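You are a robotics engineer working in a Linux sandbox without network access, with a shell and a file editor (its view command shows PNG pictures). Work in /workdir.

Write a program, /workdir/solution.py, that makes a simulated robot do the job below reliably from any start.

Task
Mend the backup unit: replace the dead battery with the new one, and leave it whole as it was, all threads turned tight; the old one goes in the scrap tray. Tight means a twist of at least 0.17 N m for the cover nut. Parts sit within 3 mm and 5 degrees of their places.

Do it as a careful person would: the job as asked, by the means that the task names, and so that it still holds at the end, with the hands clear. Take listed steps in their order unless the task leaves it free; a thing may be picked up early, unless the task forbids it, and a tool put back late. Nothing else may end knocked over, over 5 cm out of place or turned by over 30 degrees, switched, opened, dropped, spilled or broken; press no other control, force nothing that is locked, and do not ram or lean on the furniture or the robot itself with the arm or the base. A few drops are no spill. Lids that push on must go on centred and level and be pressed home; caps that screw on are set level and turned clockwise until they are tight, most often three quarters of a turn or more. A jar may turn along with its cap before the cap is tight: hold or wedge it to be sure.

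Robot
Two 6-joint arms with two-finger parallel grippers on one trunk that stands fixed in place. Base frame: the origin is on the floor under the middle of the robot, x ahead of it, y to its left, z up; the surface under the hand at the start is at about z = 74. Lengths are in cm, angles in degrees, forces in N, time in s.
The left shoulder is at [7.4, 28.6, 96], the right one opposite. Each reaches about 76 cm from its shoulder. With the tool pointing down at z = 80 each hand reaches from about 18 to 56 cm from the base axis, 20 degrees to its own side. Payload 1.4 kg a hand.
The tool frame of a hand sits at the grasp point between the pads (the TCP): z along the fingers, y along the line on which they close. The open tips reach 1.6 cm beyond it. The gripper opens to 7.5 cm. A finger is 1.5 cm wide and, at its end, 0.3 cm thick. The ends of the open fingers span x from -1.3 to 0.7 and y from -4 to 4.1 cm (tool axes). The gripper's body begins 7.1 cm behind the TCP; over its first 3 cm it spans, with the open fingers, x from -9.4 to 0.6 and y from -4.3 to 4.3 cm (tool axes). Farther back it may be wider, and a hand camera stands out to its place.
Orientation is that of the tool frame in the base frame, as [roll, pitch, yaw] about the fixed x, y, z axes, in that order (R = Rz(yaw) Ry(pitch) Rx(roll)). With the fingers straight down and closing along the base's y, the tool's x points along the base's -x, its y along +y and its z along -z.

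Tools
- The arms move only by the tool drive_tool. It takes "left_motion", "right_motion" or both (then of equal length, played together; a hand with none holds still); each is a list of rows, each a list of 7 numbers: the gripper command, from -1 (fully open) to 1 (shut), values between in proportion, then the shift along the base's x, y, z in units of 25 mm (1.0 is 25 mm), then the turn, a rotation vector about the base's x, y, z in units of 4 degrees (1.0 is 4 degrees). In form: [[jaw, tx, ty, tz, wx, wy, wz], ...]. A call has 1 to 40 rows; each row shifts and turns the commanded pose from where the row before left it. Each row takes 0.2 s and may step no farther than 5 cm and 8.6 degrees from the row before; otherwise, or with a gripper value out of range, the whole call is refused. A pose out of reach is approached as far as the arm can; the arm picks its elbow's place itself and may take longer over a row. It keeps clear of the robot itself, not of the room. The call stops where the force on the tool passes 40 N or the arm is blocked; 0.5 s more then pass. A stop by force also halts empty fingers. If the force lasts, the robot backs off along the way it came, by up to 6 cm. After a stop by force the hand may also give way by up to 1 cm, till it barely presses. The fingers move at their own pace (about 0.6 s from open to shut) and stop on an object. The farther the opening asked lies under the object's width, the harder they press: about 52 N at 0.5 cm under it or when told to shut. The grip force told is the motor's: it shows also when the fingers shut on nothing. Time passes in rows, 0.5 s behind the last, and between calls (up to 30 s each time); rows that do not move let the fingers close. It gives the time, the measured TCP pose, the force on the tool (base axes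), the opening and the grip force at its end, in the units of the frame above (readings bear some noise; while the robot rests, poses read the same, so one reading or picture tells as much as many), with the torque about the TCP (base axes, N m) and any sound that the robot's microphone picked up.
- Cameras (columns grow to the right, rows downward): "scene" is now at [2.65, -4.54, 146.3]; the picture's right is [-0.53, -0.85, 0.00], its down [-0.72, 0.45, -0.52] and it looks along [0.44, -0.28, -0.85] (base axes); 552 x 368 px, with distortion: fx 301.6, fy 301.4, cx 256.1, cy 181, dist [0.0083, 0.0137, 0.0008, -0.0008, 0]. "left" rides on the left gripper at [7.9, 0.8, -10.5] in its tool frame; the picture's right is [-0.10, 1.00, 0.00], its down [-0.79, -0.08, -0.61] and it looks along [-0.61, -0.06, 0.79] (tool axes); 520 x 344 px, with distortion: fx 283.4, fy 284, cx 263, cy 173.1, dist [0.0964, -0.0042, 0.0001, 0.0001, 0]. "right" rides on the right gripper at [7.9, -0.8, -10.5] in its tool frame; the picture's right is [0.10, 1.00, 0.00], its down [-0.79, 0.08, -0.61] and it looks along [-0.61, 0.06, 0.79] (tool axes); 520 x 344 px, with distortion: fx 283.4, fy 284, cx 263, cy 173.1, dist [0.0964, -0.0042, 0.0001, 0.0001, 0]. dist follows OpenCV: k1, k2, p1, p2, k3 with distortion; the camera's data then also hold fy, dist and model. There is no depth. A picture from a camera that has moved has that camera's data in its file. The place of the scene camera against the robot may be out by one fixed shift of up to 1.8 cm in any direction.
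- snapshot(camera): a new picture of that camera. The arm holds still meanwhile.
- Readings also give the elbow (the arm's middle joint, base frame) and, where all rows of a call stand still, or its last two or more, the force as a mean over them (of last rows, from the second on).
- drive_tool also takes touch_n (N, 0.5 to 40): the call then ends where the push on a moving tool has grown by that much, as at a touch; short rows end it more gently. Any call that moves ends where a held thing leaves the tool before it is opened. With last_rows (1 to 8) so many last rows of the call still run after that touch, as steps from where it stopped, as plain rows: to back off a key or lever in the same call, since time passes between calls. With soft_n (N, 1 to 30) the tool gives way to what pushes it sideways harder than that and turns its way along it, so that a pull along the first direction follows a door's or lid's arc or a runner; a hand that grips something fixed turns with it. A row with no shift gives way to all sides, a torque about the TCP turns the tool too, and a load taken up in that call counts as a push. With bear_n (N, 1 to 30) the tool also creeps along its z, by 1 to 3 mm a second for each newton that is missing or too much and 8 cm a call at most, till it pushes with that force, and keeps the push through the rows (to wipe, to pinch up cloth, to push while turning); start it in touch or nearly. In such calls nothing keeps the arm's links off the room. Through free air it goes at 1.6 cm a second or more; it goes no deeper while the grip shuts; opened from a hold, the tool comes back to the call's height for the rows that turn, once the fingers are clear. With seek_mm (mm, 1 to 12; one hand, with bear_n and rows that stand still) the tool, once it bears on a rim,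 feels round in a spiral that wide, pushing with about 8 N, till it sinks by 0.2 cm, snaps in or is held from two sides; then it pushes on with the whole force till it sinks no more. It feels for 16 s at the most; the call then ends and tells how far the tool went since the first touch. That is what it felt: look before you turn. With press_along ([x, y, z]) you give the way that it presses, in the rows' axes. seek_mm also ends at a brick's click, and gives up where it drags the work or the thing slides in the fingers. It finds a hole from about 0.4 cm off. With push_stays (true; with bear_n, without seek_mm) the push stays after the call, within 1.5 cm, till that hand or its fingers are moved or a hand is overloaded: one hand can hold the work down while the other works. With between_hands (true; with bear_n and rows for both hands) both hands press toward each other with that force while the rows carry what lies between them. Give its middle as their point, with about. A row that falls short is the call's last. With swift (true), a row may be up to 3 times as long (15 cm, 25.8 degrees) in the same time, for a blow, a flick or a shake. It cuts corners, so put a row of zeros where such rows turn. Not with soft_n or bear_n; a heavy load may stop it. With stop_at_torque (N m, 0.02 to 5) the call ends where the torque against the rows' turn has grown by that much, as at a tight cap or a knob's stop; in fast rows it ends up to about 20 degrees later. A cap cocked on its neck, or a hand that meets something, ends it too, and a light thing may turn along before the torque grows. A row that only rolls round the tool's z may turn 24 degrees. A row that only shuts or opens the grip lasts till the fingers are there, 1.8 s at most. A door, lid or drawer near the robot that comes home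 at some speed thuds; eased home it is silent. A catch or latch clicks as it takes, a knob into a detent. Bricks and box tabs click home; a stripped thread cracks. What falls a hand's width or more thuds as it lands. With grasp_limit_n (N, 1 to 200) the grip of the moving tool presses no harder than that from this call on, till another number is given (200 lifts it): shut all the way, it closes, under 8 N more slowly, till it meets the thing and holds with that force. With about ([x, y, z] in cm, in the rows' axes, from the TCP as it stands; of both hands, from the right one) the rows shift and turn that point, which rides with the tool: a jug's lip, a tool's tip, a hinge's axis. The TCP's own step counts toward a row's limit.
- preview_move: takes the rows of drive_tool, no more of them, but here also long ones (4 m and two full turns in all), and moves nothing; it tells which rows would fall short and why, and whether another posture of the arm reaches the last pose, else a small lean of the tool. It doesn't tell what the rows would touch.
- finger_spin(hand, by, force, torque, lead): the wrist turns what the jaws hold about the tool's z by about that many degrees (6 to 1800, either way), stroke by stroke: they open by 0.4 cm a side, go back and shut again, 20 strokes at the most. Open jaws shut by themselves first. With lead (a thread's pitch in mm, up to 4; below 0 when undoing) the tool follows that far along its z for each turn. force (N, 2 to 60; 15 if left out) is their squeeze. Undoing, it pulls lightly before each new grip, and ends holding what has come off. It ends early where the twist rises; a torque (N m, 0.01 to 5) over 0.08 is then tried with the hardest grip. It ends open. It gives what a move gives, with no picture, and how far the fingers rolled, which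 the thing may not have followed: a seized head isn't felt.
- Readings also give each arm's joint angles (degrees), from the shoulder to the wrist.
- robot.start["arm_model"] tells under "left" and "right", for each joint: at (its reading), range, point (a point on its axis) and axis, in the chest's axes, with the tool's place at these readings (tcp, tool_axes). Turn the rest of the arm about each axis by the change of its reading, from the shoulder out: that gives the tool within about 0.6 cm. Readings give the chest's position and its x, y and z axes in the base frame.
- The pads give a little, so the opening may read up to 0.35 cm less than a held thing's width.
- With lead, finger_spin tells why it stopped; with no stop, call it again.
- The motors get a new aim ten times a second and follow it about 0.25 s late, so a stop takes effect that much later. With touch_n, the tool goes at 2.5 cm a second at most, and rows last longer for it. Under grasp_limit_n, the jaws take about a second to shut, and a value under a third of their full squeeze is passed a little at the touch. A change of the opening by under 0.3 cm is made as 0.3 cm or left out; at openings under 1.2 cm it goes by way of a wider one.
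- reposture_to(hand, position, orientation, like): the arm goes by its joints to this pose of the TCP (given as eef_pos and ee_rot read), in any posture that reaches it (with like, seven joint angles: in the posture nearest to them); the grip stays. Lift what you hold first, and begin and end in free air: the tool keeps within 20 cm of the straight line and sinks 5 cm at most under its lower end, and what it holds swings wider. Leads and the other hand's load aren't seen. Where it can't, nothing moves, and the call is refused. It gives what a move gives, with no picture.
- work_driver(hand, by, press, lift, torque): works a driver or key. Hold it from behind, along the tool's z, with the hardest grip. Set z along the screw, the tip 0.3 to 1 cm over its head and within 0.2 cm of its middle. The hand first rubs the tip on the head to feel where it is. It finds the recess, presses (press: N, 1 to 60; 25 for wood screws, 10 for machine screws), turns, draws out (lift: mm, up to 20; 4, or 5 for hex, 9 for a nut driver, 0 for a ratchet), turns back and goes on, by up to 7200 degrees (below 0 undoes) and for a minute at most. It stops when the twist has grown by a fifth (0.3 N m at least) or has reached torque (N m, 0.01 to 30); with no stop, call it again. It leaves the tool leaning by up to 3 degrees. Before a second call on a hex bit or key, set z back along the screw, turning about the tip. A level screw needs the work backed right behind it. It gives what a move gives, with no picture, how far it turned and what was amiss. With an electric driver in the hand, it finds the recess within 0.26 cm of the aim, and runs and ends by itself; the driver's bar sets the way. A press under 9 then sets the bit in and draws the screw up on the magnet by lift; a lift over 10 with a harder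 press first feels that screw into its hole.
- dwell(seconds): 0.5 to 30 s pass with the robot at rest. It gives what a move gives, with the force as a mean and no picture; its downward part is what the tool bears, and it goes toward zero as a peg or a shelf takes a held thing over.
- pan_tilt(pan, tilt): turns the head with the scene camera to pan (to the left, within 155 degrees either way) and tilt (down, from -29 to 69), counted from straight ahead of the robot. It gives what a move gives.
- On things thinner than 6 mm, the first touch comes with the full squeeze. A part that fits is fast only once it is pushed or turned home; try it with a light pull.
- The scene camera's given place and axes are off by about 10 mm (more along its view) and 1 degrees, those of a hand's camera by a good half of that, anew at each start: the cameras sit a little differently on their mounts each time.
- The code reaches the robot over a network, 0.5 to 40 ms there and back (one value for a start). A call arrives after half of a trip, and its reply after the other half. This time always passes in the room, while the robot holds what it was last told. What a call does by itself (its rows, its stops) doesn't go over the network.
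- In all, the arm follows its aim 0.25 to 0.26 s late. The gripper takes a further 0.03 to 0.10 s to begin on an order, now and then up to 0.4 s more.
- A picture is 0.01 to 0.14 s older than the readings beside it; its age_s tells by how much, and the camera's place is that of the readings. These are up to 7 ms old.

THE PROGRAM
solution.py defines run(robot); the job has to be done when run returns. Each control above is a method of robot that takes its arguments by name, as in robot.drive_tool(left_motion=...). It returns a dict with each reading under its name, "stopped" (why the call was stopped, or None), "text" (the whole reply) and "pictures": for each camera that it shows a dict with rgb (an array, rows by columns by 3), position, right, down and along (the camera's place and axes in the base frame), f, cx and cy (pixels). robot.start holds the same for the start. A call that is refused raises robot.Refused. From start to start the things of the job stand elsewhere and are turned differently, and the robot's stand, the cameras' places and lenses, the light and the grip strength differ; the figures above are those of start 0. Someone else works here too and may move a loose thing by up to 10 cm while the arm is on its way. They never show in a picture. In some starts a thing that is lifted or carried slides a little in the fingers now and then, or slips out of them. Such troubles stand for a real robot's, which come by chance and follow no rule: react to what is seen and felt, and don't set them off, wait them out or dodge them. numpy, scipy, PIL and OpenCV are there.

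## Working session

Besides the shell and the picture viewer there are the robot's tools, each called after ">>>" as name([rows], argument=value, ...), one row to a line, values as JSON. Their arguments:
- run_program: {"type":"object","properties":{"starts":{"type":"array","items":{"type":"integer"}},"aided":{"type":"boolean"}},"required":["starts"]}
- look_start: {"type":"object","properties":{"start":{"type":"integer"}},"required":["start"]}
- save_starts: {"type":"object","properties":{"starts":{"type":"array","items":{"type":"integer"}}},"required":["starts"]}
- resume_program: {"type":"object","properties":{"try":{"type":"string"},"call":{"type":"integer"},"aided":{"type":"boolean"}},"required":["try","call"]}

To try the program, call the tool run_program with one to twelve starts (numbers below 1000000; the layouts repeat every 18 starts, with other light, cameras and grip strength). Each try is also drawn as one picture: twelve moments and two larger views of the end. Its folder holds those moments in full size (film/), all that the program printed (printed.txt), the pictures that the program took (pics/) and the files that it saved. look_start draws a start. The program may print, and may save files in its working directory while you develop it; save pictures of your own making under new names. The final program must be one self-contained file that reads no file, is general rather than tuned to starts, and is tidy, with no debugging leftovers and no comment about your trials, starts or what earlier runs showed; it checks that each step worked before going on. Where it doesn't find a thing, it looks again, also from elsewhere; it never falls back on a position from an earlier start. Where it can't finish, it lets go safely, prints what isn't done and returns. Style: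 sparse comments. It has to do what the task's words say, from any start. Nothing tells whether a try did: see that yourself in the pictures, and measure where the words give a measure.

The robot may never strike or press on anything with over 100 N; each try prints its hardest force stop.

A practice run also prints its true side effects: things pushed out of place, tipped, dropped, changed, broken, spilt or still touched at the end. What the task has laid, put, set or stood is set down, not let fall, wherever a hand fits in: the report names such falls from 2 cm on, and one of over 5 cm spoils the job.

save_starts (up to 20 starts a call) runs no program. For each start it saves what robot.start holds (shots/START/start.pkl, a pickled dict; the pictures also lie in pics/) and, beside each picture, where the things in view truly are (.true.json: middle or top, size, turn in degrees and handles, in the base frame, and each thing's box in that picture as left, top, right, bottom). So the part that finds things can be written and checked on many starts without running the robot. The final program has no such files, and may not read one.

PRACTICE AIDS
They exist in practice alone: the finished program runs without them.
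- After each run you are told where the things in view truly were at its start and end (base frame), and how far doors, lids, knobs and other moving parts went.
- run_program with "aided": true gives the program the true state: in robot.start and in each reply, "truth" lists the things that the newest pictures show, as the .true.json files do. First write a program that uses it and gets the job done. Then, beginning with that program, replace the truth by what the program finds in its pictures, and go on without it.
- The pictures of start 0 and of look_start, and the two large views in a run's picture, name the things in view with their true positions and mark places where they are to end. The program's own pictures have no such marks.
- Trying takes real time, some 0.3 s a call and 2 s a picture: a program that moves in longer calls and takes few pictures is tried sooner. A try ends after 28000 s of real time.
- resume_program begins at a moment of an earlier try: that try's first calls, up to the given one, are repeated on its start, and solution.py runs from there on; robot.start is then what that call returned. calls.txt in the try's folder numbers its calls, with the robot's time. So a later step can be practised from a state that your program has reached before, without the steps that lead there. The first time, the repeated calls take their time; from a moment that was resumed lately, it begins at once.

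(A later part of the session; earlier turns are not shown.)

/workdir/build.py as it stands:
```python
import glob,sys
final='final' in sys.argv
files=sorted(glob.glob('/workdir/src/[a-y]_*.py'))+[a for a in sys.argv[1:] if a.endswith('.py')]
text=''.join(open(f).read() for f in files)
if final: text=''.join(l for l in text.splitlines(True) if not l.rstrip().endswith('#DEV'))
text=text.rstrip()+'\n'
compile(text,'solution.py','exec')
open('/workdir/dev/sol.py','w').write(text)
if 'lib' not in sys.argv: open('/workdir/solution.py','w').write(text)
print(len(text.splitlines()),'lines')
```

```bash
cd /workdir && sed -n 66,192p src/i_job.py
```

```text
            thing.shun(grip)
            raise Trouble(f'the {thing.name} was missed')

    def take(self, thing, arm, grip):
        seen = self.reach(thing, arm, grip)
        self.close(thing, arm, grip)
        self.lift(thing, arm, grip, seen)

    def lift(self, thing, arm, grip, seen):
        height = thing.lift if thing.inside or thing.astray else HOVER
        arm.load, arm.hold, arm.weight = thing, copy.copy(grip), thing.weight
        thing.inside = thing.astray = False
        above = raised(seen @ grip.T, height)
        arm.line(above, step=0.8, free=False)
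        log('lift', thing.name, gap(arm.T, above), arm.reading('contact_force'))  #DEV
        if grip.skew and arm.width < grip.width + 0.15:  # the pads have turned it square to them
            arm.hold.T = pose(rx(-grip.skew) @ grip.T[:3, :3], grip.T[:3, 3] * [1, 0, 1])
        self.gauge(arm, arm.look())

    def let_go(self, arm, height):
        thing, grip = arm.load, arm.hold
        thing.T, thing.claims = arm.T @ inv(grip.T), []
        arm.load, arm.weight = None, 0.0
        arm.relax()
        arm.grip(grip.opening)
        if grip.roll:  # the lower finger lies under it
            arm.line(pose(p=4.5 * thing.T[:3, :3] @ grip.up) @ arm.T, step=0.6, free=False)
            thing.astray = True
        arm.line(raised(arm.T, height), step=1)

    def put(self, arm, target, on=None):
        """Sets the load down at the target, on the table or on a thing."""
        thing = arm.load
        self.swing(arm, raised(target @ arm.hold.T, HOVER))
        view = arm.look()
        self.gauge(arm, view)
        if on:
            self.confirm(on, view)
        T = target @ arm.hold.T
        if min(arm.room(T), arm.room(raised(T, HOVER))) < 0.5:
            raise Trouble(f'the place for the {thing.name} is out of reach')
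        arm.line(raised(T, 0.7), step=1)
        for depth in np.arange(0.2, 3, 0.6):
            arm.line(raised(T, -depth), step=0.3, push=2 + thing.weight / 2)
            log('put', thing.name, depth, gap(T, arm.T), arm.reading('contact_force'))  #DEV
            if arm.T[2, 3] > T[2, 3] - depth:
                break
        self.check_load(arm)
        if arm.T[2, 3] > T[2, 3] + 1.5:
            arm.line(raised(T, HOVER + 1))
            self.bare[cells(apply(target, thing.points))] = False
            raise Elsewhere(on) if on else Trouble(f'something lies under the {thing.name}')
        self.let_go(arm, HOVER)
        if thing.astray:
            return self.find(thing, [thing.T[:3, 3]], 15)
        self.note(thing, thing.T)
        try:
            self.see(thing, arm.look())
        except Elsewhere:
            self.inspect(thing)

    def insert(self, arm, turn=0.0):
        """Brings the load into its guides in the unit; gives the pose of its seat."""
        thing, spin = arm.load, pose(rz(turn))
        self.swing(arm, raised(self.case.T @ thing.seat @ spin @ arm.hold.T, thing.lift))
        seat = self.case.T @ thing.seat @ spin
        point = inv(arm.hold.T)[:3, 3]

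        def over(height, shift=(0, 0)):
            return pose(p=[*shift, height]) @ seat @ arm.hold.T

        def offset():
            return gap(seat, arm.T @ inv(arm.hold.T))

        def measure():
            view = arm.look()
            self.gauge(arm, view)
            return seat if thing is self.cover else self.see(self.case, view) @ thing.seat @ spin

        def entered():
            return offset()[2] < thing.entry - 0.35 and norm(offset()[:2]) < 0.6

        drift, seat = np.zeros(2), measure()
        for k, shift in enumerate(SEARCH):
            if min(arm.room(over(0)), arm.room(over(thing.entry + 1))) < 0.5:
                raise Trouble(f'the seat of the {thing.name} is out of reach')
            arm.line(over(thing.entry + 0.9, shift), step=1)
            if k % 3 == 0:
                seat = measure()
            for _ in range(4):
                arm.nudge(over(thing.entry + 0.5, shift), point)
                log('nudged', offset())  #DEV
                if norm(offset()[:2] - shift) < 0.05:
                    break
            log('above', thing.name, k, shift, offset())  #DEV
            arm.line(over(thing.entry - 0.5, shift - drift), step=0.3, push=1)
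            log('landed', offset(), arm.reading('contact_force'))  #DEV
            if not entered():
                drift = np.clip(drift + 0.7 * (offset()[:2] - shift), -0.3, 0.3)
                ring = [r * rz(60 * i)[:2, 0] for i, r in enumerate([*np.linspace(0.05, 0.25, 12), 0.15, 0])]
                arm.follow(arm.ik(np.array([over(thing.entry - 0.4, shift + s) for s in ring])), push=1)
                log('rubbed', offset(), arm.reading('contact_force'))  #DEV
            self.check_load(arm)
            if entered():
                return pose(p=[*offset()[:2], 0]) @ seat
            if offset()[2] > thing.entry + 0.9:
                break
            if offset()[2] < thing.entry - 0.2:
                arm.line(over(thing.entry + 0.5, offset()[:2]), step=1, free=False)
        arm.line(over(thing.lift, offset()[:2]), step=1, free=False)
        raise Trouble(f'the {thing.name} does not go in')

    def fit(self, arm):
        thing = arm.load
        T = self.insert(arm) @ arm.hold.T
        self.link.heard = ''
        arm.line(raised(T, 0.2), step=0.4, push=1)
        for push in (3, 6):
            arm.line(T, push=push + thing.weight / 2)
            log('press', thing.name, push, gap(T, arm.T), arm.reading('contact_force'))  #DEV
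        self.check_load(arm)
        if arm.T[2, 3] > T[2, 3] + 0.35 or (thing is self.bridge and not arm.snap_home()):
            arm.line(raised(T, thing.lift), step=1, free=False)
            raise Trouble(f'the {thing.name} does not go home')
        self.let_go(arm, HOVER)
        thing.inside = True
        self.note(self.case, self.case.T)
```

```bash
cd /workdir && python build.py && grep -n "grasp_limit_n\|def make_bridge" -A0 src/*.py && sed -n '/def make_bridge/,/^def make_b[a]/p' src/d_parts.py | head -30; cat tmp/tol.py
```

```text
2179 lines
src/d_parts.py:145:def make_bridge():
--
src/i_job.py:58:        arm.grip(0, grasp_limit_n=force)
def make_bridge():
    leans = range(-24, 57, 8)
    grips = [Grip((0, 0, 3.6), yaw, lean, 3.55, cost) for yaw, cost in ((90, 0), (270, 3)) for lean in leans]
    return Thing('contact bridge', BRIDGE, 0.3, (0, 2.6, 4.2), grips, lift=4, entry=0.8,
                 rest=pose(rx(32), (0, 0, 0.05)))


def make_battery(name, shape):
import glob,pickle,numpy as np
np.set_printoptions(precision=2,suppress=True,linewidth=200)
def rel(tr,name):
    c=[t for t in tr if t['name']=='backup unit case']; p=[t for t in tr if t['name']==name and 'centre' in t]
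    if not c or not p: return None
    c,p=c[0],p[0]; a=np.radians(c['yaw']); d=np.array(p['centre'])-c['centre']
    return np.array([np.cos(a)*d[0]+np.sin(a)*d[1],-np.sin(a)*d[0]+np.cos(a)*d[1],d[2],(p['yaw']-c['yaw']+180)%360-180])
N=['backup unit cover','clamp bar','contact bridge','new battery']; out={n:[] for n in N}; first={n:[] for n in N}
for d in sorted(glob.glob('/workdir/runs/069_*')+glob.glob('/workdir/runs/076_*')+glob.glob('/workdir/runs/088_*')):
    trs=[pickle.load(open(f,'rb'))['truth'] for f in sorted(glob.glob(d+'/snap*.pkl'))]
    for n in N:
        r=[x for x in (rel(t,n) for t in trs) if x is not None]
        r0=[x for x in (rel(t,'dead battery' if n=='new battery' else n) for t in trs) if x is not None]
        out[n].append(r[-1]); first[n].append(r0[0])
print(trs[-1][0])
for n in N:
    a,b=np.array(out[n]),np.median(first[n],0); e=a-b
    print(n,'nominal',b,'\n  dist max %.2f'%np.linalg.norm(e[:,:3],axis=1).max(),'sorted',np.sort(np.linalg.norm(e[:,:3],axis=1))[-8:],'mean',e.mean(0),'absmax',np.abs(e).max(0))
```

>>> run_program(starts=[703,705,706,708,709,711,712,714,716,718], aided=true)

```text
start 703: the program ran to its end; ended at 1029 s after 539 calls; force stops 0; side effects: none; picture: runs/094_start703/film.png
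truly, at the start (base frame, cm): backup unit case middle [49.9, 37.2, 78.9], turned -91.0 degrees; new battery middle [58.3, 1.0, 76.8], turned -102.0 degrees; backup unit cover middle [49.9, 37.2, 81.5], turned -91.0 degrees; cover nut middle [47.0, 44.4, 83.6], turned -91.0 degrees; cover nut middle [46.7, 30.0, 83.6], turned -91.0 degrees; scrap tray top [50.8, -18.9, 74.4], turned -72.0 degrees; scrap tray middle [50.8, -18.9, 75.7], turned -72.0 degrees
truly, at the end (base frame, cm): backup unit case middle [49.9, 37.2, 78.9], turned -91.0 degrees; backup unit cover middle [49.8, 37.1, 81.5], turned -91.0 degrees; cover nut middle [47.0, 44.5, 83.6], turned -43.0 degrees; cover nut middle [46.7, 30.1, 83.6], turned -28.0 degrees; dead battery middle [46.2, -20.1, 77.2], turned 119.0 degrees; folded orange t-shirt middle [50.7, -47.7, 76.9], turned -89.0 degrees; folded orange t-shirt middle [52.5, -48.4, 74.9], turned -91.0 degrees
The battery is replaced and the unit is closed.

start 705: the program ran to its end; ended at 1194 s after 663 calls; force stops 0; side effects: none; picture: runs/094_start705/film.png
truly, at the start (base frame, cm): backup unit case middle [52.1, 17.9, 78.9], turned -73.0 degrees; new battery middle [70.9, -13.6, 76.8], turned -85.0 degrees; backup unit cover middle [52.1, 17.9, 81.5], turned -73.0 degrees; cover nut middle [47.0, 23.8, 83.6], turned -73.0 degrees; cover nut middle [51.3, 10.1, 83.6], turned -73.0 degrees; scrap tray middle [50.9, -23.6, 75.7], turned -93.0 degrees
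truly, at the end (base frame, cm): backup unit case middle [51.9, 17.9, 78.9], turned -74.0 degrees; backup unit cover middle [51.7, 18.0, 81.5], turned -74.0 degrees; cover nut middle [46.9, 24.0, 83.6], turned -17.0 degrees; cover nut middle [50.9, 10.1, 83.6], turned -149.0 degrees; dead battery middle [50.3, -24.1, 77.2], turned -33.0 degrees; scrap tray top [50.9, -23.6, 74.4], turned -93.0 degrees
The battery is replaced and the unit is closed.

start 706: the program ran to its end; ended at 1171 s after 626 calls; force stops 0; side effects: none; picture: runs/094_start706/film.png
truly, at the start (base frame, cm): backup unit case middle [41.5, 34.4, 78.9], turned -62.0 degrees; new battery middle [56.4, 0.7, 76.8], turned -168.0 degrees; backup unit cover middle [41.5, 34.4, 81.5], turned -62.0 degrees; cover nut middle [35.4, 39.4, 83.6], turned -62.0 degrees; cover nut middle [42.0, 26.6, 83.6], turned -62.0 degrees; scrap tray top [40.5, -16.5, 74.4], turned -88.0 degrees; scrap tray middle [40.5, -16.5, 75.7], turned -88.0 degrees; folded orange t-shirt middle [50.7, -47.7, 76.9], turned -89.0 degrees; folded orange t-shirt middle [52.5, -48.4, 74.9], turned -91.0 degrees
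truly, at the end (base frame, cm): backup unit case middle [41.4, 34.4, 78.9], turned -63.0 degrees; backup unit cover middle [41.3, 34.5, 81.5], turned -63.0 degrees; cover nut middle [35.4, 39.4, 83.6], turned -21.0 degrees; cover nut middle [41.9, 26.6, 83.6], turned -3.0 degrees; dead battery middle [42.8, -18.0, 77.2], turned 2.0 degrees; scrap tray top [40.5, -16.5, 74.4], turned -88.0 degrees; folded orange t-shirt middle [50.7, -47.7, 76.9], turned -89.0 degrees; folded orange t-shirt middle [52.5, -48.4, 74.9], turned -91.0 degrees
The battery is replaced and the unit is closed.

start 708: the program ran to its end; ended at 1142 s after 628 calls; force stops 0; side effects: none; picture: runs/094_start708/film.png
truly, at the start (base frame, cm): backup unit case middle [55.4, 23.2, 78.9], turned -117.0 degrees; new battery middle [71.9, -11.1, 76.8], turned -25.0 degrees; backup unit cover middle [55.4, 23.2, 81.5], turned -117.0 degrees; cover nut middle [55.9, 31.0, 83.6], turned -117.0 degrees; cover nut middle [49.4, 18.2, 83.6], turned -117.0 degrees; scrap tray top [52.9, -24.1, 74.4], turned -107.0 degrees; scrap tray middle [52.9, -24.1, 75.7], turned -107.0 degrees
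truly, at the end (base frame, cm): backup unit case middle [55.0, 23.2, 78.9], turned -115.0 degrees; backup unit cover middle [54.9, 23.2, 81.5], turned -115.0 degrees; cover nut middle [55.3, 31.0, 83.6], turned -129.0 degrees; cover nut middle [49.1, 18.0, 83.6], turned 149.0 degrees; dead battery middle [52.3, -24.4, 77.2], turned 163.0 degrees
The battery is replaced and the unit is closed.

start 709: the program ran to its end; ended at 1215 s after 690 calls; force stops 0; side effects: none; picture: runs/094_start709/film.png
truly, at the start (base frame, cm): backup unit case middle [49.1, 10.2, 78.9], turned -73.0 degrees; new battery middle [73.8, 11.2, 76.8], turned -47.0 degrees; backup unit cover middle [49.1, 10.2, 81.5], turned -73.0 degrees; cover nut middle [44.0, 16.1, 83.6], turned -73.0 degrees; cover nut middle [48.3, 2.4, 83.6], turned -73.0 degrees; scrap tray top [70.2, -7.0, 74.4], turned -34.0 degrees
truly, at the end (base frame, cm): backup unit case middle [49.0, 10.2, 78.9], turned -73.0 degrees; backup unit cover middle [48.8, 10.3, 81.5], turned -73.0 degrees; cover nut middle [43.9, 16.2, 83.6], turned 2.0 degrees; cover nut middle [48.0, 2.4, 83.6], turned -169.0 degrees; dead battery middle [68.6, -8.0, 77.2], turned -153.0 degrees; scrap tray top [70.2, -7.0, 74.4], turned -34.0 degrees; screen cloth middle [16.2, 59.0, 74.3], its own corners [[17.2, 44.7, 74.3], [30.3, 59.4, 74.3], [15.5, 72.7, 74.3], [2.4, 57.9, 74.3]], 100% lying open; screwdriver middle [36.4, 74.2, 75.1], turned -135.0 degrees; charger box middle [3.5, -79.2, 75.8], turned -131.0 degrees
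The battery is replaced and the unit is closed.

start 711: the program ran to its end; ended at 1090 s after 579 calls; force stops 0; side effects: none; picture: runs/094_start711/film.png
truly, at the start (base frame, cm): backup unit case middle [47.5, 28.3, 78.9], turned -134.0 degrees; new battery middle [66.1, -9.1, 76.8], turned -129.0 degrees; backup unit cover middle [47.5, 28.3, 81.5], turned -134.0 degrees; cover nut middle [50.4, 35.6, 83.6], turned -134.0 degrees; cover nut middle [40.3, 25.3, 83.6], turned -134.0 degrees; scrap tray top [60.4, -26.3, 74.4], turned -84.0 degrees
truly, at the end (base frame, cm): backup unit case middle [47.5, 28.3, 78.9], turned -134.0 degrees; backup unit cover middle [47.4, 28.3, 81.5], turned -134.0 degrees; cover nut middle [50.4, 35.6, 83.6], turned -22.0 degrees; cover nut middle [40.3, 25.3, 83.6], turned -89.0 degrees; dead battery middle [59.5, -26.3, 77.2], turned 6.0 degrees
The battery is replaced and the unit is closed.

start 712: the program ran to its end; ended at 1231 s after 669 calls; force stops 0; side effects: none; picture: runs/094_start712/film.png
truly, at the start (base frame, cm): backup unit case middle [53.8, 20.4, 78.9], turned -148.0 degrees; new battery middle [59.6, 0.3, 76.8], turned -72.0 degrees; backup unit cover middle [53.8, 20.4, 81.5], turned -148.0 degrees; cover nut middle [58.3, 26.8, 83.6], turned -148.0 degrees; cover nut middle [46.1, 19.2, 83.6], turned -148.0 degrees; scrap tray top [42.3, -15.9, 74.4], turned -84.0 degrees; scrap tray middle [42.3, -15.9, 75.7], turned -84.0 degrees
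truly, at the end (base frame, cm): backup unit case middle [53.7, 20.4, 78.9], turned -148.0 degrees; backup unit cover middle [53.6, 20.5, 81.5], turned -148.0 degrees; cover nut middle [58.2, 26.9, 83.6], turned 86.0 degrees; cover nut middle [46.0, 19.2, 83.6], turned -95.0 degrees; dead battery middle [38.3, -16.2, 77.2], turned 97.0 degrees; folded orange t-shirt middle [50.7, -42.7, 76.9], turned -89.0 degrees; folded orange t-shirt middle [52.5, -43.4, 74.9], turned -91.0 degrees
The battery is replaced and the unit is closed.

start 714: the program ran to its end; ended at 1147 s after 626 calls; force stops 0; side effects: none; picture: runs/094_start714/film.png
truly, at the start (base frame, cm): backup unit case middle [48.0, 23.2, 78.9], turned -36.0 degrees; new battery middle [59.6, -4.9, 76.8], turned -94.0 degrees; backup unit cover middle [48.0, 23.2, 81.5], turned -36.0 degrees; cover nut middle [40.3, 25.0, 83.6], turned -36.0 degrees; cover nut middle [52.0, 16.5, 83.6], turned -36.0 degrees; scrap tray top [50.7, -20.4, 74.4], turned -96.0 degrees; scrap tray middle [50.7, -20.4, 75.7], turned -96.0 degrees
truly, at the end (base frame, cm): backup unit case middle [47.9, 23.2, 78.9], turned -36.0 degrees; backup unit cover middle [47.9, 23.3, 81.5], turned -37.0 degrees; cover nut middle [40.3, 25.0, 83.6], turned 2.0 degrees; cover nut middle [51.9, 16.4, 83.6], turned -50.0 degrees; dead battery middle [52.9, -20.0, 77.2], turned -4.0 degrees; scrap tray top [50.7, -20.4, 74.4], turned -96.0 degrees; folded orange t-shirt middle [50.7, -47.7, 76.9], turned -89.0 degrees; folded orange t-shirt middle [52.5, -48.4, 74.9], turned -91.0 degrees
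The battery is replaced and the unit is closed.

start 716: the program ran to its end; ended at 1191 s after 698 calls; force stops 0; side effects: none; picture: runs/094_start716/film.png
truly, at the start (base frame, cm): backup unit case middle [55.3, 17.8, 78.9], turned -112.0 degrees; new battery middle [73.0, -1.5, 76.8], turned -92.0 degrees; backup unit cover middle [55.3, 17.8, 81.5], turned -112.0 degrees; cover nut middle [55.1, 25.6, 83.6], turned -112.0 degrees; cover nut middle [49.7, 12.3, 83.6], turned -112.0 degrees; scrap tray top [63.1, -17.1, 74.4], turned -88.0 degrees
truly, at the end (base frame, cm): backup unit case middle [55.2, 17.8, 78.9], turned -112.0 degrees; backup unit cover middle [55.1, 17.7, 81.5], turned -112.0 degrees; cover nut middle [55.0, 25.6, 83.6], turned 116.0 degrees; cover nut middle [49.7, 12.2, 83.6], turned -169.0 degrees; dead battery middle [60.9, -16.7, 77.2], turned 151.0 degrees; scrap tray top [63.1, -17.1, 74.4], turned -88.0 degrees
The battery is replaced and the unit is closed.

start 718: the program ran to its end; ended at 1082 s after 566 calls; force stops 0; side effects: none; picture: runs/094_start718/film.png
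truly, at the start (base frame, cm): backup unit case middle [48.7, 30.8, 78.9], turned -122.0 degrees; new battery middle [63.7, -7.1, 76.8], turned -77.0 degrees; backup unit cover middle [48.7, 30.8, 81.5], turned -122.0 degrees; cover nut middle [49.9, 38.5, 83.6], turned -122.0 degrees; cover nut middle [42.2, 26.4, 83.6], turned -122.0 degrees; scrap tray top [47.1, -17.4, 74.4], turned -99.0 degrees; scrap tray middle [47.1, -17.4, 75.7], turned -99.0 degrees
truly, at the end (base frame, cm): backup unit case middle [48.6, 30.8, 78.9], turned -122.0 degrees; backup unit cover middle [48.6, 30.7, 81.5], turned -122.0 degrees; cover nut middle [49.9, 38.5, 83.6], turned -66.0 degrees; cover nut middle [42.2, 26.4, 83.6], turned -69.0 degrees; dead battery middle [46.2, -17.4, 77.2], turned 161.0 degrees
The battery is replaced and the unit is closed.
```

```bash
cd /workdir && for d in runs/094_*; do echo "== $d"; grep -h "HEARD\|^.*bear \|eased\|TROUBLE\|STOPPED.*\(limit\|block\)\|DROPPED\|STEP" $d/log.txt | grep -v "STEP [0-4] " | cut -c1-150 | awk '/STEP/{s=$0; next} {if(s){print s; s=""} print}' ; done
```

```text
== runs/094_start703
242 483 === STEP 6 take off the contact bridge cpu 46
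251 496 HEARD pop
298 575 === STEP 9 fit the contact bridge cpu 57
317 607 bear 18 [52.73 37.44 81.52] [-0.6  1.  17. ] [-0.12  0.08 -0.06]
318 610 HEARD snap
318 610 bear 24 [52.72 37.46 81.29] [-2.8  1.  24.2] [-0.22  0.01 -0.05]
319 610 eased [52.68 37.47 81.75] [4.6 1.4 2.8] [ 0.   -0.2   0.03]
== runs/094_start705
286 541 === STEP 6 take off the contact bridge cpu 50
292 550 HEARD pop
360 651 === STEP 9 fit the contact bridge cpu 66
380 683 bear 18 [54.54 18.7  81.75] [ 3.1 -1.8 18.2] [0.19 0.02 0.11]
381 686 HEARD snap
381 686 bear 24 [54.48 18.67 81.55] [-3.9 -0.4 22.6] [0.19 0.   0.19]
382 687 eased [54.47 18.59 81.89] [-4.   0.2  1.9] [ 0.07 -0.37 -0.04]
== runs/094_start706
238 478 === STEP 6 take off the contact bridge cpu 44
244 487 HEARD pop
253 502 === STEP 7 put the dead battery in the scrap tray cpu 47
265 521 TROUBLE the scrap tray is not where it was
295 574 === STEP 8 fit the new battery cpu 56
305 593 DROPPED new battery [  7.23 -12.59  14.24  -2.55 -15.32  -6.17]
307 595 TROUBLE the new battery is not where it was
338 673 === STEP 9 fit the contact bridge cpu 188
361 706 bear 18 [43.8  35.68 81.74] [ 0.3  0.5 17.9] [-0.03  0.04  0.07]
362 709 HEARD snap
362 709 bear 24 [43.78 35.68 81.61] [-3.1 -0.2 24.7] [ 0.07 -0.33  0.07]
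363 710 eased [43.78 35.69 81.89] [-0.6 -0.5  0.2] [ 0.33 -0.54 -0.05]
== runs/094_start708
274 527 === STEP 6 take off the contact bridge cpu 42
281 539 HEARD pop
346 644 === STEP 9 fit the contact bridge cpu 57
366 675 bear 18 [57.58 22.16 81.6 ] [ 0.1  1.  17.6] [-0.05  0.07 -0.08]
367 678 HEARD snap
367 678 bear 24 [57.55 22.21 81.46] [-3.6  1.2 23.6] [-0.03 -0.14 -0.11]
368 679 eased [57.61 22.23 81.84] [ 4.  -1.   0.5] [-0.03 -0.55  0.  ]
== runs/094_start709
277 515 === STEP 6 take off the contact bridge cpu 50
286 529 HEARD pop
337 610 === STEP 9 fit the contact bridge cpu 60
358 640 bear 18 [51.81 11.11 81.43] [ 2.3 -2.9 17.5] [0.2  0.01 0.07]
359 643 HEARD snap
359 643 bear 24 [51.78 11.09 81.22] [-7.1  1.9 23.6] [-0.07 -0.47  0.09]
360 644 eased [51.77 11.06 81.62] [ 3.7 -2.8  3.3] [-0.13 -0.37 -0.03]
== runs/094_start711
237 479 === STEP 6 take off the contact bridge cpu 46
243 490 HEARD pop
314 604 === STEP 9 fit the contact bridge cpu 60
335 634 bear 18 [49.54 26.31 81.74] [ 1.6  1.1 17.8] [-0.03  0.29 -0.08]
336 637 HEARD snap
336 637 bear 24 [49.52 26.36 81.58] [-0.2  1.4 23.3] [-0.11  0.23 -0.1 ]
337 638 eased [49.53 26.38 81.91] [4.  1.  1.2] [-0.3  -0.17 -0.02]
== runs/094_start712
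276 544 === STEP 6 take off the contact bridge cpu 52
282 559 HEARD pop
335 636 === STEP 9 fit the contact bridge cpu 62
355 668 HEARD snap
355 668 bear 18 [55.08 18.04 81.45] [ 0.4  1.  18. ] [-0.07  0.11 -0.12]
356 668 eased [55.14 18.14 81.82] [-0.8  0.6  0.7] [-0.18 -0.23 -0.04]
393 723 === STEP 11 fit the cover cpu 72
403 738 TROUBLE the cover was missed
408 746 TROUBLE the cover has moved
== runs/094_start714
264 510 === STEP 6 take off the contact bridge cpu 51
270 522 HEARD pop
279 533 === STEP 7 put the dead battery in the scrap tray cpu 53
307 581 TROUBLE the scrap tray is not where it was
346 639 === STEP 9 fit the contact bridge cpu 69
370 672 bear 18 [49.8  25.2  81.63] [ 0.9 -0.9 19.1] [ 0.14 -0.25  0.13]
371 675 HEARD snap
371 675 bear 24 [49.75 25.17 81.52] [-2.3  0.9 23.7] [ 0.21 -0.24  0.19]
372 676 eased [49.83 25.28 81.6 ] [ 4.4 -1.4 -0.6] [ 0.06 -0.23  0.03]
376 679 === STEP 10 fit the clamp bar cpu 74
384 696 TROUBLE the clamp bar has moved
== runs/094_start716
322 550 === STEP 6 take off the contact bridge cpu 46
329 562 HEARD pop
397 663 === STEP 9 fit the contact bridge cpu 61
420 699 bear 18 [58.03 16.98 81.62] [ 4.1 -0.6 15. ] [ 0.05  0.1  -0.01]
421 702 HEARD snap
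421 702 bear 24 [57.98 16.98 81.39] [-5.3  0.8 22.1] [ 0.01  0.14 -0.06]
422 703 eased [58.   16.99 81.76] [ 5.9 -2.3  3.1] [-0.07 -0.2  -0.04]
== runs/094_start718
239 481 === STEP 6 take off the contact bridge cpu 48
245 492 HEARD pop
272 532 === STEP 8 fit the new battery cpu 54
282 544 DROPPED new battery [  0.69 -32.75   5.79  -1.19  -3.76 -43.14]
284 545 TROUBLE the new battery is not where it was
319 630 === STEP 9 fit the contact bridge cpu 188
339 659 bear 18 [50.99 29.39 81.72] [ 1.8 -0.1 17.1] [ 0.01  0.24 -0.03]
340 662 HEARD snap
340 662 bear 24 [50.97 29.42 81.52] [-1.8  0.5 23.7] [-0.13  0.3  -0.15]
341 662 eased [50.96 29.3  81.87] [-2.   0.1 -0.2] [-0.09  0.06 -0.01]
```

```bash
cd /workdir && sed -i "s#sorted(glob.glob('/workdir/runs/069_\*')+glob.glob('/workdir/runs/076_\*')+glob.glob('/workdir/runs/088_\*'))#sorted(glob.glob('/workdir/runs/094_*'))#" tmp/tol.py && cat >> tmp/tol.py <<'E'
for n in N: print(n); print(np.array(out[n])-np.array(first[n]))
E
python tmp/tol.py
```

```text
{'name': 'backup unit case', 'centre': [48.6, 30.8, 78.9], 'size': [20.0, 13.0, 9.9], 'yaw': -122.0, 'tilt': 0, 'foot_top_z': [74.0, 83.9]}
backup unit cover nominal [0.  0.  2.6 0. ] 
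  dist max 0.22 sorted [0.1  0.1  0.14 0.14 0.14 0.14 0.22 0.22] mean [-0.   -0.07  0.   -0.1 ] absmax [0.15 0.16 0.   1.  ]
clamp bar nominal [ 0.02 -3.1   2.3   0.  ] 
  dist max 0.19 sorted [0.07 0.07 0.1  0.1  0.13 0.14 0.14 0.19] mean [-0.03 -0.03  0.    0.  ] absmax [0.18 0.1  0.   1.  ]
contact bridge nominal [0.01 1.   1.3  0.  ] 
  dist max 0.09 sorted [0.03 0.03 0.06 0.06 0.07 0.07 0.07 0.09] mean [-0.02  0.01  0.    0.  ] absmax [0.06 0.08 0.   1.  ]
new battery nominal [ 0.   -2.17 -1.3   0.  ] 
  dist max 0.23 sorted [0.07 0.07 0.07 0.08 0.13 0.13 0.14 0.23] mean [-0.01 -0.08  0.    0.  ] absmax [0.16 0.18 0.   0.  ]
backup unit cover
[[ 0.1  -0.1   0.    0.  ]
 [-0.15 -0.16  0.    0.  ]
 [-0.13 -0.04  0.    0.  ]
 [ 0.04 -0.09  0.    0.  ]
 [-0.15 -0.16  0.    0.  ]
 [ 0.07 -0.07  0.    0.  ]
 [ 0.03 -0.14  0.    0.  ]
 [-0.06  0.08  0.   -1.  ]
 [ 0.13 -0.06  0.    0.  ]
 [ 0.08  0.05  0.    0.  ]]
clamp bar
[[ 0.    0.    0.    0.  ]
 [-0.03 -0.1   0.    0.  ]
 [-0.18 -0.13  0.    0.  ]
 [-0.    0.    0.    0.  ]
 [-0.1   0.03  0.    0.  ]
 [ 0.07 -0.07  0.    0.  ]
 [-0.14 -0.03  0.   -1.  ]
 [ 0.    0.    0.   -1.  ]
 [ 0.09  0.04  0.    1.  ]
 [ 0.05 -0.08  0.    0.  ]]
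contact bridge
[[ 0.    0.    0.    0.  ]
 [ 0.    0.    0.    0.  ]
 [ 0.    0.    0.    0.  ]
 [ 0.09  0.04  0.    0.  ]
 [-0.03 -0.1   0.    0.  ]
 [ 0.    0.    0.    0.  ]
 [-0.08  0.05  0.    1.  ]
 [ 0.    0.    0.   -1.  ]
 [ 0.    0.    0.    0.  ]
 [-0.14  0.03  0.    0.  ]]
new battery
[[-0.1  -0.    0.    0.  ]
 [-0.15 -0.16  0.    0.  ]
 [-0.05 -0.09  0.    0.  ]
 [ 0.    0.    0.    0.  ]
 [-0.03 -0.1   0.    0.  ]
 [ 0.14 -0.14  0.    0.  ]
 [-0.05 -0.08  0.   -1.  ]
 [-0.02 -0.14  0.    0.  ]
 [ 0.04 -0.09  0.    0.  ]
 [ 0.08  0.05  0.    0.  ]]
```

```bash
cd /workdir && python build.py final && cp solution.py tmp/final_095.py && cp -r src tmp/src_095 && awk 'length>120' solution.py | wc -l; grep -c "DEV\|hooks" solution.py; grep -n "open(\|pickle\|truth\|import " solution.py; python -m pyflakes solution.py 2>&1 | head; grep -n "#" solution.py | grep -v "^.*# -----" | cut -c1-170
```

```text
2121 lines
0
0
2:import contextlib
3:import copy
4:import functools
5:import itertools
7:import cv2
8:import numpy as np
9:from scipy.optimize import least_squares
10:from scipy.spatial.transform import Rotation
python3.13: No module named pyflakes
147:# The first joint's range is cut short where the upper arm would come up against the trunk.
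228:        self.edges = np.zeros((0, 11))  # point, direction, outward, rounding, weight
606:# The unit's frame: origin on the table under its middle, x along it, its label towards -y.
712:        self.seat, self.rest = pose(p=seat), rest  # its pose in the unit, and when lying on a table
713:        self.lift, self.entry = lift, entry  # heights over the seat: clear of its guides, meeting them
715:        self.inside, self.astray = False, False  # astray: it has fallen and may lie anyhow
769:# Log red and blue over green of the mat, the bench and wood, against the unit's cover.
820:    # Paper looks like the bench: keep only wide stretches, and keep off the rim of what lies behind them.
865:FRICTION = np.array([0.23, 0.88, 0.58, 0.5, 0.45, 0.32])  # how far a motor trails its command
866:PLAY = np.array([0.16, 0.07, 0.03, 0.07, 0.08, 0.08])  # how far a link trails its motor
867:STIFFNESS = np.repeat([146, 18], 3)  # N cm per degree
868:MOST_LEAD = 8.8  # with the command much farther from the tool, the arm counts as blocked
900:        self.lag = np.r_[np.zeros(6), FRICTION]  # the error of the commanded pose, and the joints' friction
1090:SIGHT = np.linspace((6.5, 0, -14), (0, 0, 1.5), 10, False)  # from the hovering hand's camera to what it will grip
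1198:    if not relay:  # what is put aside should not lie at arm's length
1241:    moves = np.array([move for move in moves if abs(move[1]) < 3.7])  # more might tip it over
1260:            costs += 1.5 * unit(moves)[:, :1] ** 4  # lengthwise it slides less easily
1383:        if thing is self.bar and T[:2, 0] @ thing.T[:2, 0] < 0:  # it looks the same both ways
1617:            # The errors turn the hand by degrees, but shift the fingertips little.
1678:TIGHT = 0.4  # N m as read, well over what the job asks plus the joints' friction
1684:    slid = ()  # the directions in which a drag has failed
1709:        except Elsewhere:  # something may hide it from here
1750:        if grip.skew and arm.width < grip.width + 0.15:  # the pads have turned it square to them
1760:        if grip.roll:  # the lower finger lies under it
1894:        blind = fitting and thing is self.cover  # the cover in the hand hides the unit
1900:            if leg.grip.skew:  # how it has come to lie in the hand calls for a new plan
1966:        if arm.T[2, 3] < start[2, 3] - 0.9:  # a fingertip that leans on the mat catches in it
```

>>> run_program(starts=[738,739,740,742,745,746,748,751,753,755,759,761])

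```text
start 738: the program ran to its end; ended at 1137 s after 655 calls; force stops 0; side effects: none; picture: runs/095_start738/film.png
truly, at the start (base frame, cm): backup unit case middle [49.4, -6.7, 78.9], turned -157.0 degrees; new battery middle [31.5, -49.3, 76.8], turned 148.0 degrees; backup unit cover middle [49.4, -6.7, 81.5], turned -157.0 degrees; cover nut middle [54.8, -1.0, 83.6], turned -157.0 degrees; cover nut middle [41.6, -6.6, 83.6], turned -157.0 degrees; scrap tray middle [14.4, -50.8, 75.7], turned -140.0 degrees; backup unit leaflet middle [47.0, -58.8, 87.3], turned -135.0 degrees
truly, at the end (base frame, cm): backup unit case middle [49.4, -6.6, 78.9], turned -157.0 degrees; new battery middle [48.5, -4.7, 77.6], turned -157.0 degrees; clamp bar middle [48.1, -3.8, 81.2], turned -157.0 degrees; backup unit cover middle [49.2, -6.6, 81.5], turned -157.0 degrees; contact bridge middle [49.8, -7.6, 80.2], turned -157.0 degrees; cover nut middle [54.8, -1.0, 83.6], turned 157.0 degrees; cover nut middle [41.5, -6.6, 83.6], turned -48.0 degrees; scrap tray middle [14.4, -50.8, 75.7], turned -140.0 degrees; backup unit leaflet middle [47.0, -58.8, 87.3], turned -135.0 degrees; folded orange t-shirt middle [-5.0, -69.6, 76.9], turned -134.0 degrees; folded orange t-shirt middle [-4.2, -71.3, 74.9], turned -136.0 degrees
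The battery is replaced and the unit is closed.

start 739: the program ran to its end; ended at 1028 s after 554 calls; force stops 0; side effects: none; picture: runs/095_start739/film.png
truly, at the start (base frame, cm): backup unit case middle [49.9, 37.2, 78.9], turned -91.0 degrees; new battery middle [58.3, 1.0, 76.8], turned -102.0 degrees; backup unit cover middle [49.9, 37.2, 81.5], turned -91.0 degrees; cover nut middle [47.0, 44.4, 83.6], turned -91.0 degrees; cover nut middle [46.7, 30.0, 83.6], turned -91.0 degrees; scrap tray top [50.8, -18.9, 74.4], turned -72.0 degrees; scrap tray middle [50.8, -18.9, 75.7], turned -72.0 degrees; folded orange t-shirt middle [50.7, -47.7, 76.9], turned -89.0 degrees; folded orange t-shirt middle [52.5, -48.4, 74.9], turned -91.0 degrees
truly, at the end (base frame, cm): backup unit case middle [50.0, 37.2, 78.9], turned -91.0 degrees; backup unit cover middle [49.9, 37.0, 81.5], turned -91.0 degrees; cover nut middle [47.0, 44.4, 83.6], turned -53.0 degrees; cover nut middle [46.8, 30.0, 83.6], turned -25.0 degrees; dead battery middle [46.2, -20.4, 77.2], turned 118.0 degrees; scrap tray top [50.8, -18.9, 74.4], turned -72.0 degrees; folded orange t-shirt middle [50.7, -47.7, 76.9], turned -89.0 degrees; folded orange t-shirt middle [52.5, -48.4, 74.9], turned -91.0 degrees
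The battery is replaced and the unit is closed.

start 740: the program ran to its end; ended at 1082 s after 595 calls; force stops 0; side effects: none; picture: runs/095_start740/film.png
truly, at the start (base frame, cm): backup unit case middle [50.8, 20.7, 78.9], turned -62.0 degrees; new battery middle [56.7, 1.4, 76.8], turned -100.0 degrees; backup unit cover middle [50.8, 20.7, 81.5], turned -62.0 degrees; cover nut middle [44.6, 25.6, 83.6], turned -62.0 degrees; cover nut middle [51.5, 12.9, 83.6], turned -62.0 degrees; scrap tray top [41.3, -10.6, 74.4], turned -83.0 degrees; scrap tray middle [41.3, -10.6, 75.7], turned -83.0 degrees
truly, at the end (base frame, cm): backup unit case middle [50.7, 20.8, 78.9], turned -62.0 degrees; backup unit cover middle [50.6, 20.9, 81.5], turned -62.0 degrees; cover nut middle [44.6, 25.7, 83.6], turned -14.0 degrees; cover nut middle [51.4, 12.9, 83.6], turned -141.0 degrees; dead battery middle [40.7, -9.6, 77.2], turned 7.0 degrees; folded orange t-shirt middle [50.7, -42.7, 76.9], turned -89.0 degrees; folded orange t-shirt middle [52.5, -43.4, 74.9], turned -91.0 degrees
The battery is replaced and the unit is closed.

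start 742: the program ran to its end; ended at 981 s after 532 calls; force stops 0; side effects: none; picture: runs/095_start742/film.png
truly, at the start (base frame, cm): backup unit case middle [41.5, 34.4, 78.9], turned -62.0 degrees; new battery middle [56.4, 0.7, 76.8], turned -168.0 degrees; backup unit cover middle [41.5, 34.4, 81.5], turned -62.0 degrees; cover nut middle [35.4, 39.4, 83.6], turned -62.0 degrees; cover nut middle [42.0, 26.6, 83.6], turned -62.0 degrees; scrap tray top [40.5, -16.5, 74.4], turned -88.0 degrees; scrap tray middle [40.5, -16.5, 75.7], turned -88.0 degrees; folded orange t-shirt middle [50.7, -47.7, 76.9], turned -89.0 degrees; folded orange t-shirt middle [52.5, -48.4, 74.9], turned -91.0 degrees; screen cloth middle [53.2, 70.2, 74.3], its own corners [[43.7, 59.5, 74.3], [63.4, 60.6, 74.3], [62.3, 80.4, 74.3], [42.6, 79.3, 74.3]], 100% lying open
truly, at the end (base frame, cm): backup unit case middle [41.4, 34.5, 78.9], turned -63.0 degrees; backup unit cover middle [41.5, 34.5, 81.5], turned -63.0 degrees; cover nut middle [35.4, 39.4, 83.6], turned -9.0 degrees; cover nut middle [42.0, 26.6, 83.6], turned -16.0 degrees; dead battery middle [36.7, -16.8, 77.2], turned -87.0 degrees; folded orange t-shirt middle [50.7, -47.7, 76.9], turned -89.0 degrees; folded orange t-shirt middle [52.5, -48.4, 74.9], turned -91.0 degrees
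The battery is replaced and the unit is closed.

start 745: the program ran to its end; ended at 112 s after 48 calls; force stops 0; side effects: none; picture: runs/095_start745/film.png
truly, at the start (base frame, cm): backup unit case middle [49.1, 10.2, 78.9], turned -73.0 degrees; new battery middle [73.8, 11.2, 76.8], turned -47.0 degrees; backup unit cover middle [49.1, 10.2, 81.5], turned -73.0 degrees; cover nut middle [44.0, 16.1, 83.6], turned -73.0 degrees; cover nut middle [48.3, 2.4, 83.6], turned -73.0 degrees; scrap tray top [70.2, -6.9, 74.4], turned -34.0 degrees
truly, at the end (base frame, cm): backup unit case middle [49.1, 10.2, 78.9], turned -73.0 degrees; new battery middle [73.8, 11.2, 76.8], turned -47.0 degrees; backup unit cover middle [49.1, 10.2, 81.5], turned -73.0 degrees; cover nut middle [44.0, 16.1, 83.6], turned -73.0 degrees; cover nut middle [48.3, 2.4, 83.6], turned -73.0 degrees; scrap tray top [70.2, -6.9, 74.4], turned -34.0 degrees; screen cloth middle [16.2, 59.0, 74.3], its own corners [[17.2, 44.7, 74.3], [30.3, 59.4, 74.3], [15.5, 72.7, 74.3], [2.4, 57.9, 74.3]], 100% lying open; screwdriver middle [36.4, 74.2, 75.1], turned -135.0 degrees; charger box middle [3.5, -79.2, 75.8], turned -131.0 degrees
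Stopped: the new battery is out of reach. Not done: bring the new battery within reach; take off the left nut; take off the right nut; take off the cover; take off the clamp bar; take off the contact bridge; put the dead battery in the scrap tray; fit the new battery; fit the contact bridge; fit the clamp bar; fit the cover; tighten the left nut; tighten the right nut; clear the hands.

start 746: the program ran to its end; ended at 1133 s after 654 calls; force stops 0; side effects: none; picture: runs/095_start746/film.png
truly, at the start (base frame, cm): backup unit case middle [53.0, 13.8, 78.9], turned -66.0 degrees; new battery middle [59.2, -5.5, 76.8], turned -91.0 degrees; backup unit cover middle [53.0, 13.8, 81.5], turned -66.0 degrees; cover nut middle [47.3, 19.1, 83.6], turned -66.0 degrees; cover nut middle [53.1, 5.9, 83.6], turned -66.0 degrees; scrap tray top [44.8, -17.2, 74.4], turned -86.0 degrees; scrap tray middle [44.8, -17.2, 75.7], turned -86.0 degrees
truly, at the end (base frame, cm): backup unit case middle [53.0, 13.8, 78.9], turned -67.0 degrees; backup unit cover middle [52.9, 13.8, 81.5], turned -66.0 degrees; cover nut middle [47.3, 19.1, 83.6], turned -24.0 degrees; cover nut middle [53.0, 5.9, 83.6], turned -157.0 degrees; dead battery middle [45.3, -17.2, 77.2], turned -26.0 degrees; scrap tray top [44.8, -17.3, 74.4], turned -86.0 degrees; folded orange t-shirt middle [50.7, -47.7, 76.9], turned -89.0 degrees; folded orange t-shirt middle [52.5, -48.4, 74.9], turned -91.0 degrees
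The battery is replaced and the unit is closed.

start 748: the program ran to its end; ended at 1195 s after 647 calls; force stops 0; side effects: none; picture: runs/095_start748/film.png
truly, at the start (base frame, cm): backup unit case middle [53.8, 20.4, 78.9], turned -148.0 degrees; new battery middle [59.6, 0.3, 76.8], turned -72.0 degrees; backup unit cover middle [53.8, 20.4, 81.5], turned -148.0 degrees; cover nut middle [58.3, 26.8, 83.6], turned -148.0 degrees; cover nut middle [46.1, 19.2, 83.6], turned -148.0 degrees; scrap tray top [42.3, -15.9, 74.4], turned -84.0 degrees; scrap tray middle [42.3, -15.9, 75.7], turned -84.0 degrees
truly, at the end (base frame, cm): backup unit case middle [53.7, 20.4, 78.9], turned -147.0 degrees; backup unit cover middle [53.6, 20.4, 81.5], turned -147.0 degrees; cover nut middle [58.1, 26.9, 83.6], turned -155.0 degrees; cover nut middle [46.0, 19.2, 83.6], turned -96.0 degrees; dead battery middle [38.2, -16.2, 77.2], turned 97.0 degrees; folded orange t-shirt middle [50.7, -42.7, 76.9], turned -89.0 degrees; folded orange t-shirt middle [52.5, -43.4, 74.9], turned -91.0 degrees
The battery is replaced and the unit is closed.

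start 751: the program ran to its end; ended at 1080 s after 583 calls; force stops 0; side effects: none; picture: runs/095_start751/film.png
truly, at the start (base frame, cm): backup unit case middle [50.9, 18.8, 78.9], turned -74.0 degrees; new battery middle [68.5, 0.2, 76.8], turned -119.0 degrees; backup unit cover middle [50.9, 18.8, 81.5], turned -74.0 degrees; cover nut middle [45.9, 24.8, 83.6], turned -74.0 degrees; cover nut middle [49.9, 11.0, 83.6], turned -74.0 degrees; scrap tray top [60.0, -21.7, 74.4], turned -92.0 degrees; scrap tray middle [60.0, -21.7, 75.7], turned -92.0 degrees
truly, at the end (base frame, cm): backup unit case middle [50.8, 18.7, 78.9], turned -74.0 degrees; backup unit cover middle [50.7, 18.8, 81.5], turned -74.0 degrees; cover nut middle [45.8, 24.8, 83.6], turned -45.0 degrees; cover nut middle [49.8, 11.0, 83.6], turned 151.0 degrees; dead battery middle [59.9, -21.7, 77.2], turned 178.0 degrees
The battery is replaced and the unit is closed.

start 753: the program ran to its end; ended at 1046 s after 566 calls; force stops 0; side effects: none; picture: runs/095_start753/film.png
truly, at the start (base frame, cm): backup unit case middle [46.5, 18.6, 78.9], turned -97.0 degrees; new battery middle [69.4, 9.7, 76.8], turned -44.0 degrees; backup unit cover middle [46.5, 18.6, 81.5], turned -97.0 degrees; cover nut middle [44.3, 26.1, 83.6], turned -97.0 degrees; cover nut middle [42.5, 11.8, 83.6], turned -97.0 degrees; scrap tray top [66.8, -13.0, 74.4], turned -50.0 degrees
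truly, at the end (base frame, cm): backup unit case middle [46.6, 18.6, 78.9], turned -98.0 degrees; backup unit cover middle [46.4, 18.6, 81.5], turned -97.0 degrees; cover nut middle [44.4, 26.1, 83.6], turned -31.0 degrees; cover nut middle [42.5, 11.9, 83.6], turned -145.0 degrees; dead battery middle [65.1, -12.9, 77.2], turned -140.0 degrees; scrap tray top [66.8, -13.0, 74.4], turned -50.0 degrees; screen cloth middle [9.2, 59.0, 74.3], its own corners [[10.1, 44.7, 74.3], [23.2, 59.4, 74.3], [8.4, 72.7, 74.3], [-4.7, 57.9, 74.3]], 100% lying open; screwdriver middle [29.3, 74.2, 75.1], turned -135.0 degrees
The battery is replaced and the unit is closed.

start 755: the program ran to its end; ended at 1218 s after 676 calls; force stops 0; side effects: none; picture: runs/095_start755/film.png
truly, at the start (base frame, cm): backup unit case middle [52.5, 19.7, 78.9], turned -72.0 degrees; new battery middle [71.9, -8.2, 76.8], turned 147.0 degrees; backup unit cover middle [52.5, 19.7, 81.5], turned -72.0 degrees; cover nut middle [47.3, 25.6, 83.6], turned -72.0 degrees; cover nut middle [51.7, 11.9, 83.6], turned -72.0 degrees; scrap tray top [53.6, -26.1, 74.4], turned -88.0 degrees; scrap tray middle [53.6, -26.1, 75.7], turned -88.0 degrees
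truly, at the end (base frame, cm): backup unit case middle [52.4, 19.7, 78.9], turned -73.0 degrees; backup unit cover middle [52.3, 19.8, 81.5], turned -73.0 degrees; cover nut middle [47.4, 25.7, 83.6], turned -36.0 degrees; cover nut middle [51.6, 11.9, 83.6], turned -40.0 degrees; dead battery middle [51.3, -24.7, 77.2], turned 2.0 degrees
The battery is replaced and the unit is closed.

start 759: the program ran to its end; ended at 1189 s after 660 calls; force stops 0; side effects: none; picture: runs/095_start759/film.png
truly, at the start (base frame, cm): backup unit case middle [52.1, 17.9, 78.9], turned -73.0 degrees; new battery middle [70.9, -13.6, 76.8], turned -85.0 degrees; backup unit cover middle [52.1, 17.9, 81.5], turned -73.0 degrees; cover nut middle [47.0, 23.8, 83.6], turned -73.0 degrees; cover nut middle [51.3, 10.1, 83.6], turned -73.0 degrees; scrap tray top [50.9, -23.6, 74.4], turned -93.0 degrees; scrap tray middle [50.9, -23.6, 75.7], turned -93.0 degrees
truly, at the end (base frame, cm): backup unit case middle [52.1, 17.9, 78.9], turned -73.0 degrees; backup unit cover middle [52.0, 18.0, 81.5], turned -73.0 degrees; cover nut middle [47.0, 23.8, 83.6], turned -44.0 degrees; cover nut middle [51.3, 10.1, 83.6], turned 162.0 degrees; dead battery middle [49.1, -23.8, 77.2], turned -53.0 degrees; scrap tray top [50.9, -23.6, 74.4], turned -93.0 degrees
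The battery is replaced and the unit is closed.

start 761: the program ran to its end; ended at 1083 s after 574 calls; force stops 0; side effects: none; picture: runs/095_start761/film.png
truly, at the start (base frame, cm): backup unit case middle [49.9, 29.5, 78.9], turned -61.0 degrees; new battery middle [70.7, -4.6, 76.8], turned -3.0 degrees; backup unit cover middle [49.9, 29.6, 81.5], turned -61.0 degrees; cover nut middle [43.7, 34.3, 83.6], turned -61.0 degrees; cover nut middle [50.7, 21.8, 83.6], turned -61.0 degrees; scrap tray top [53.2, -22.2, 74.4], turned -122.0 degrees; scrap tray middle [53.2, -22.2, 75.7], turned -122.0 degrees
truly, at the end (base frame, cm): backup unit case middle [49.8, 29.5, 78.9], turned -61.0 degrees; backup unit cover middle [49.7, 29.6, 81.5], turned -61.0 degrees; cover nut middle [43.6, 34.3, 83.6], turned -18.0 degrees; cover nut middle [50.6, 21.7, 83.6], turned -38.0 degrees; dead battery middle [52.7, -22.2, 77.2], turned -32.0 degrees
The battery is replaced and the unit is closed.
```

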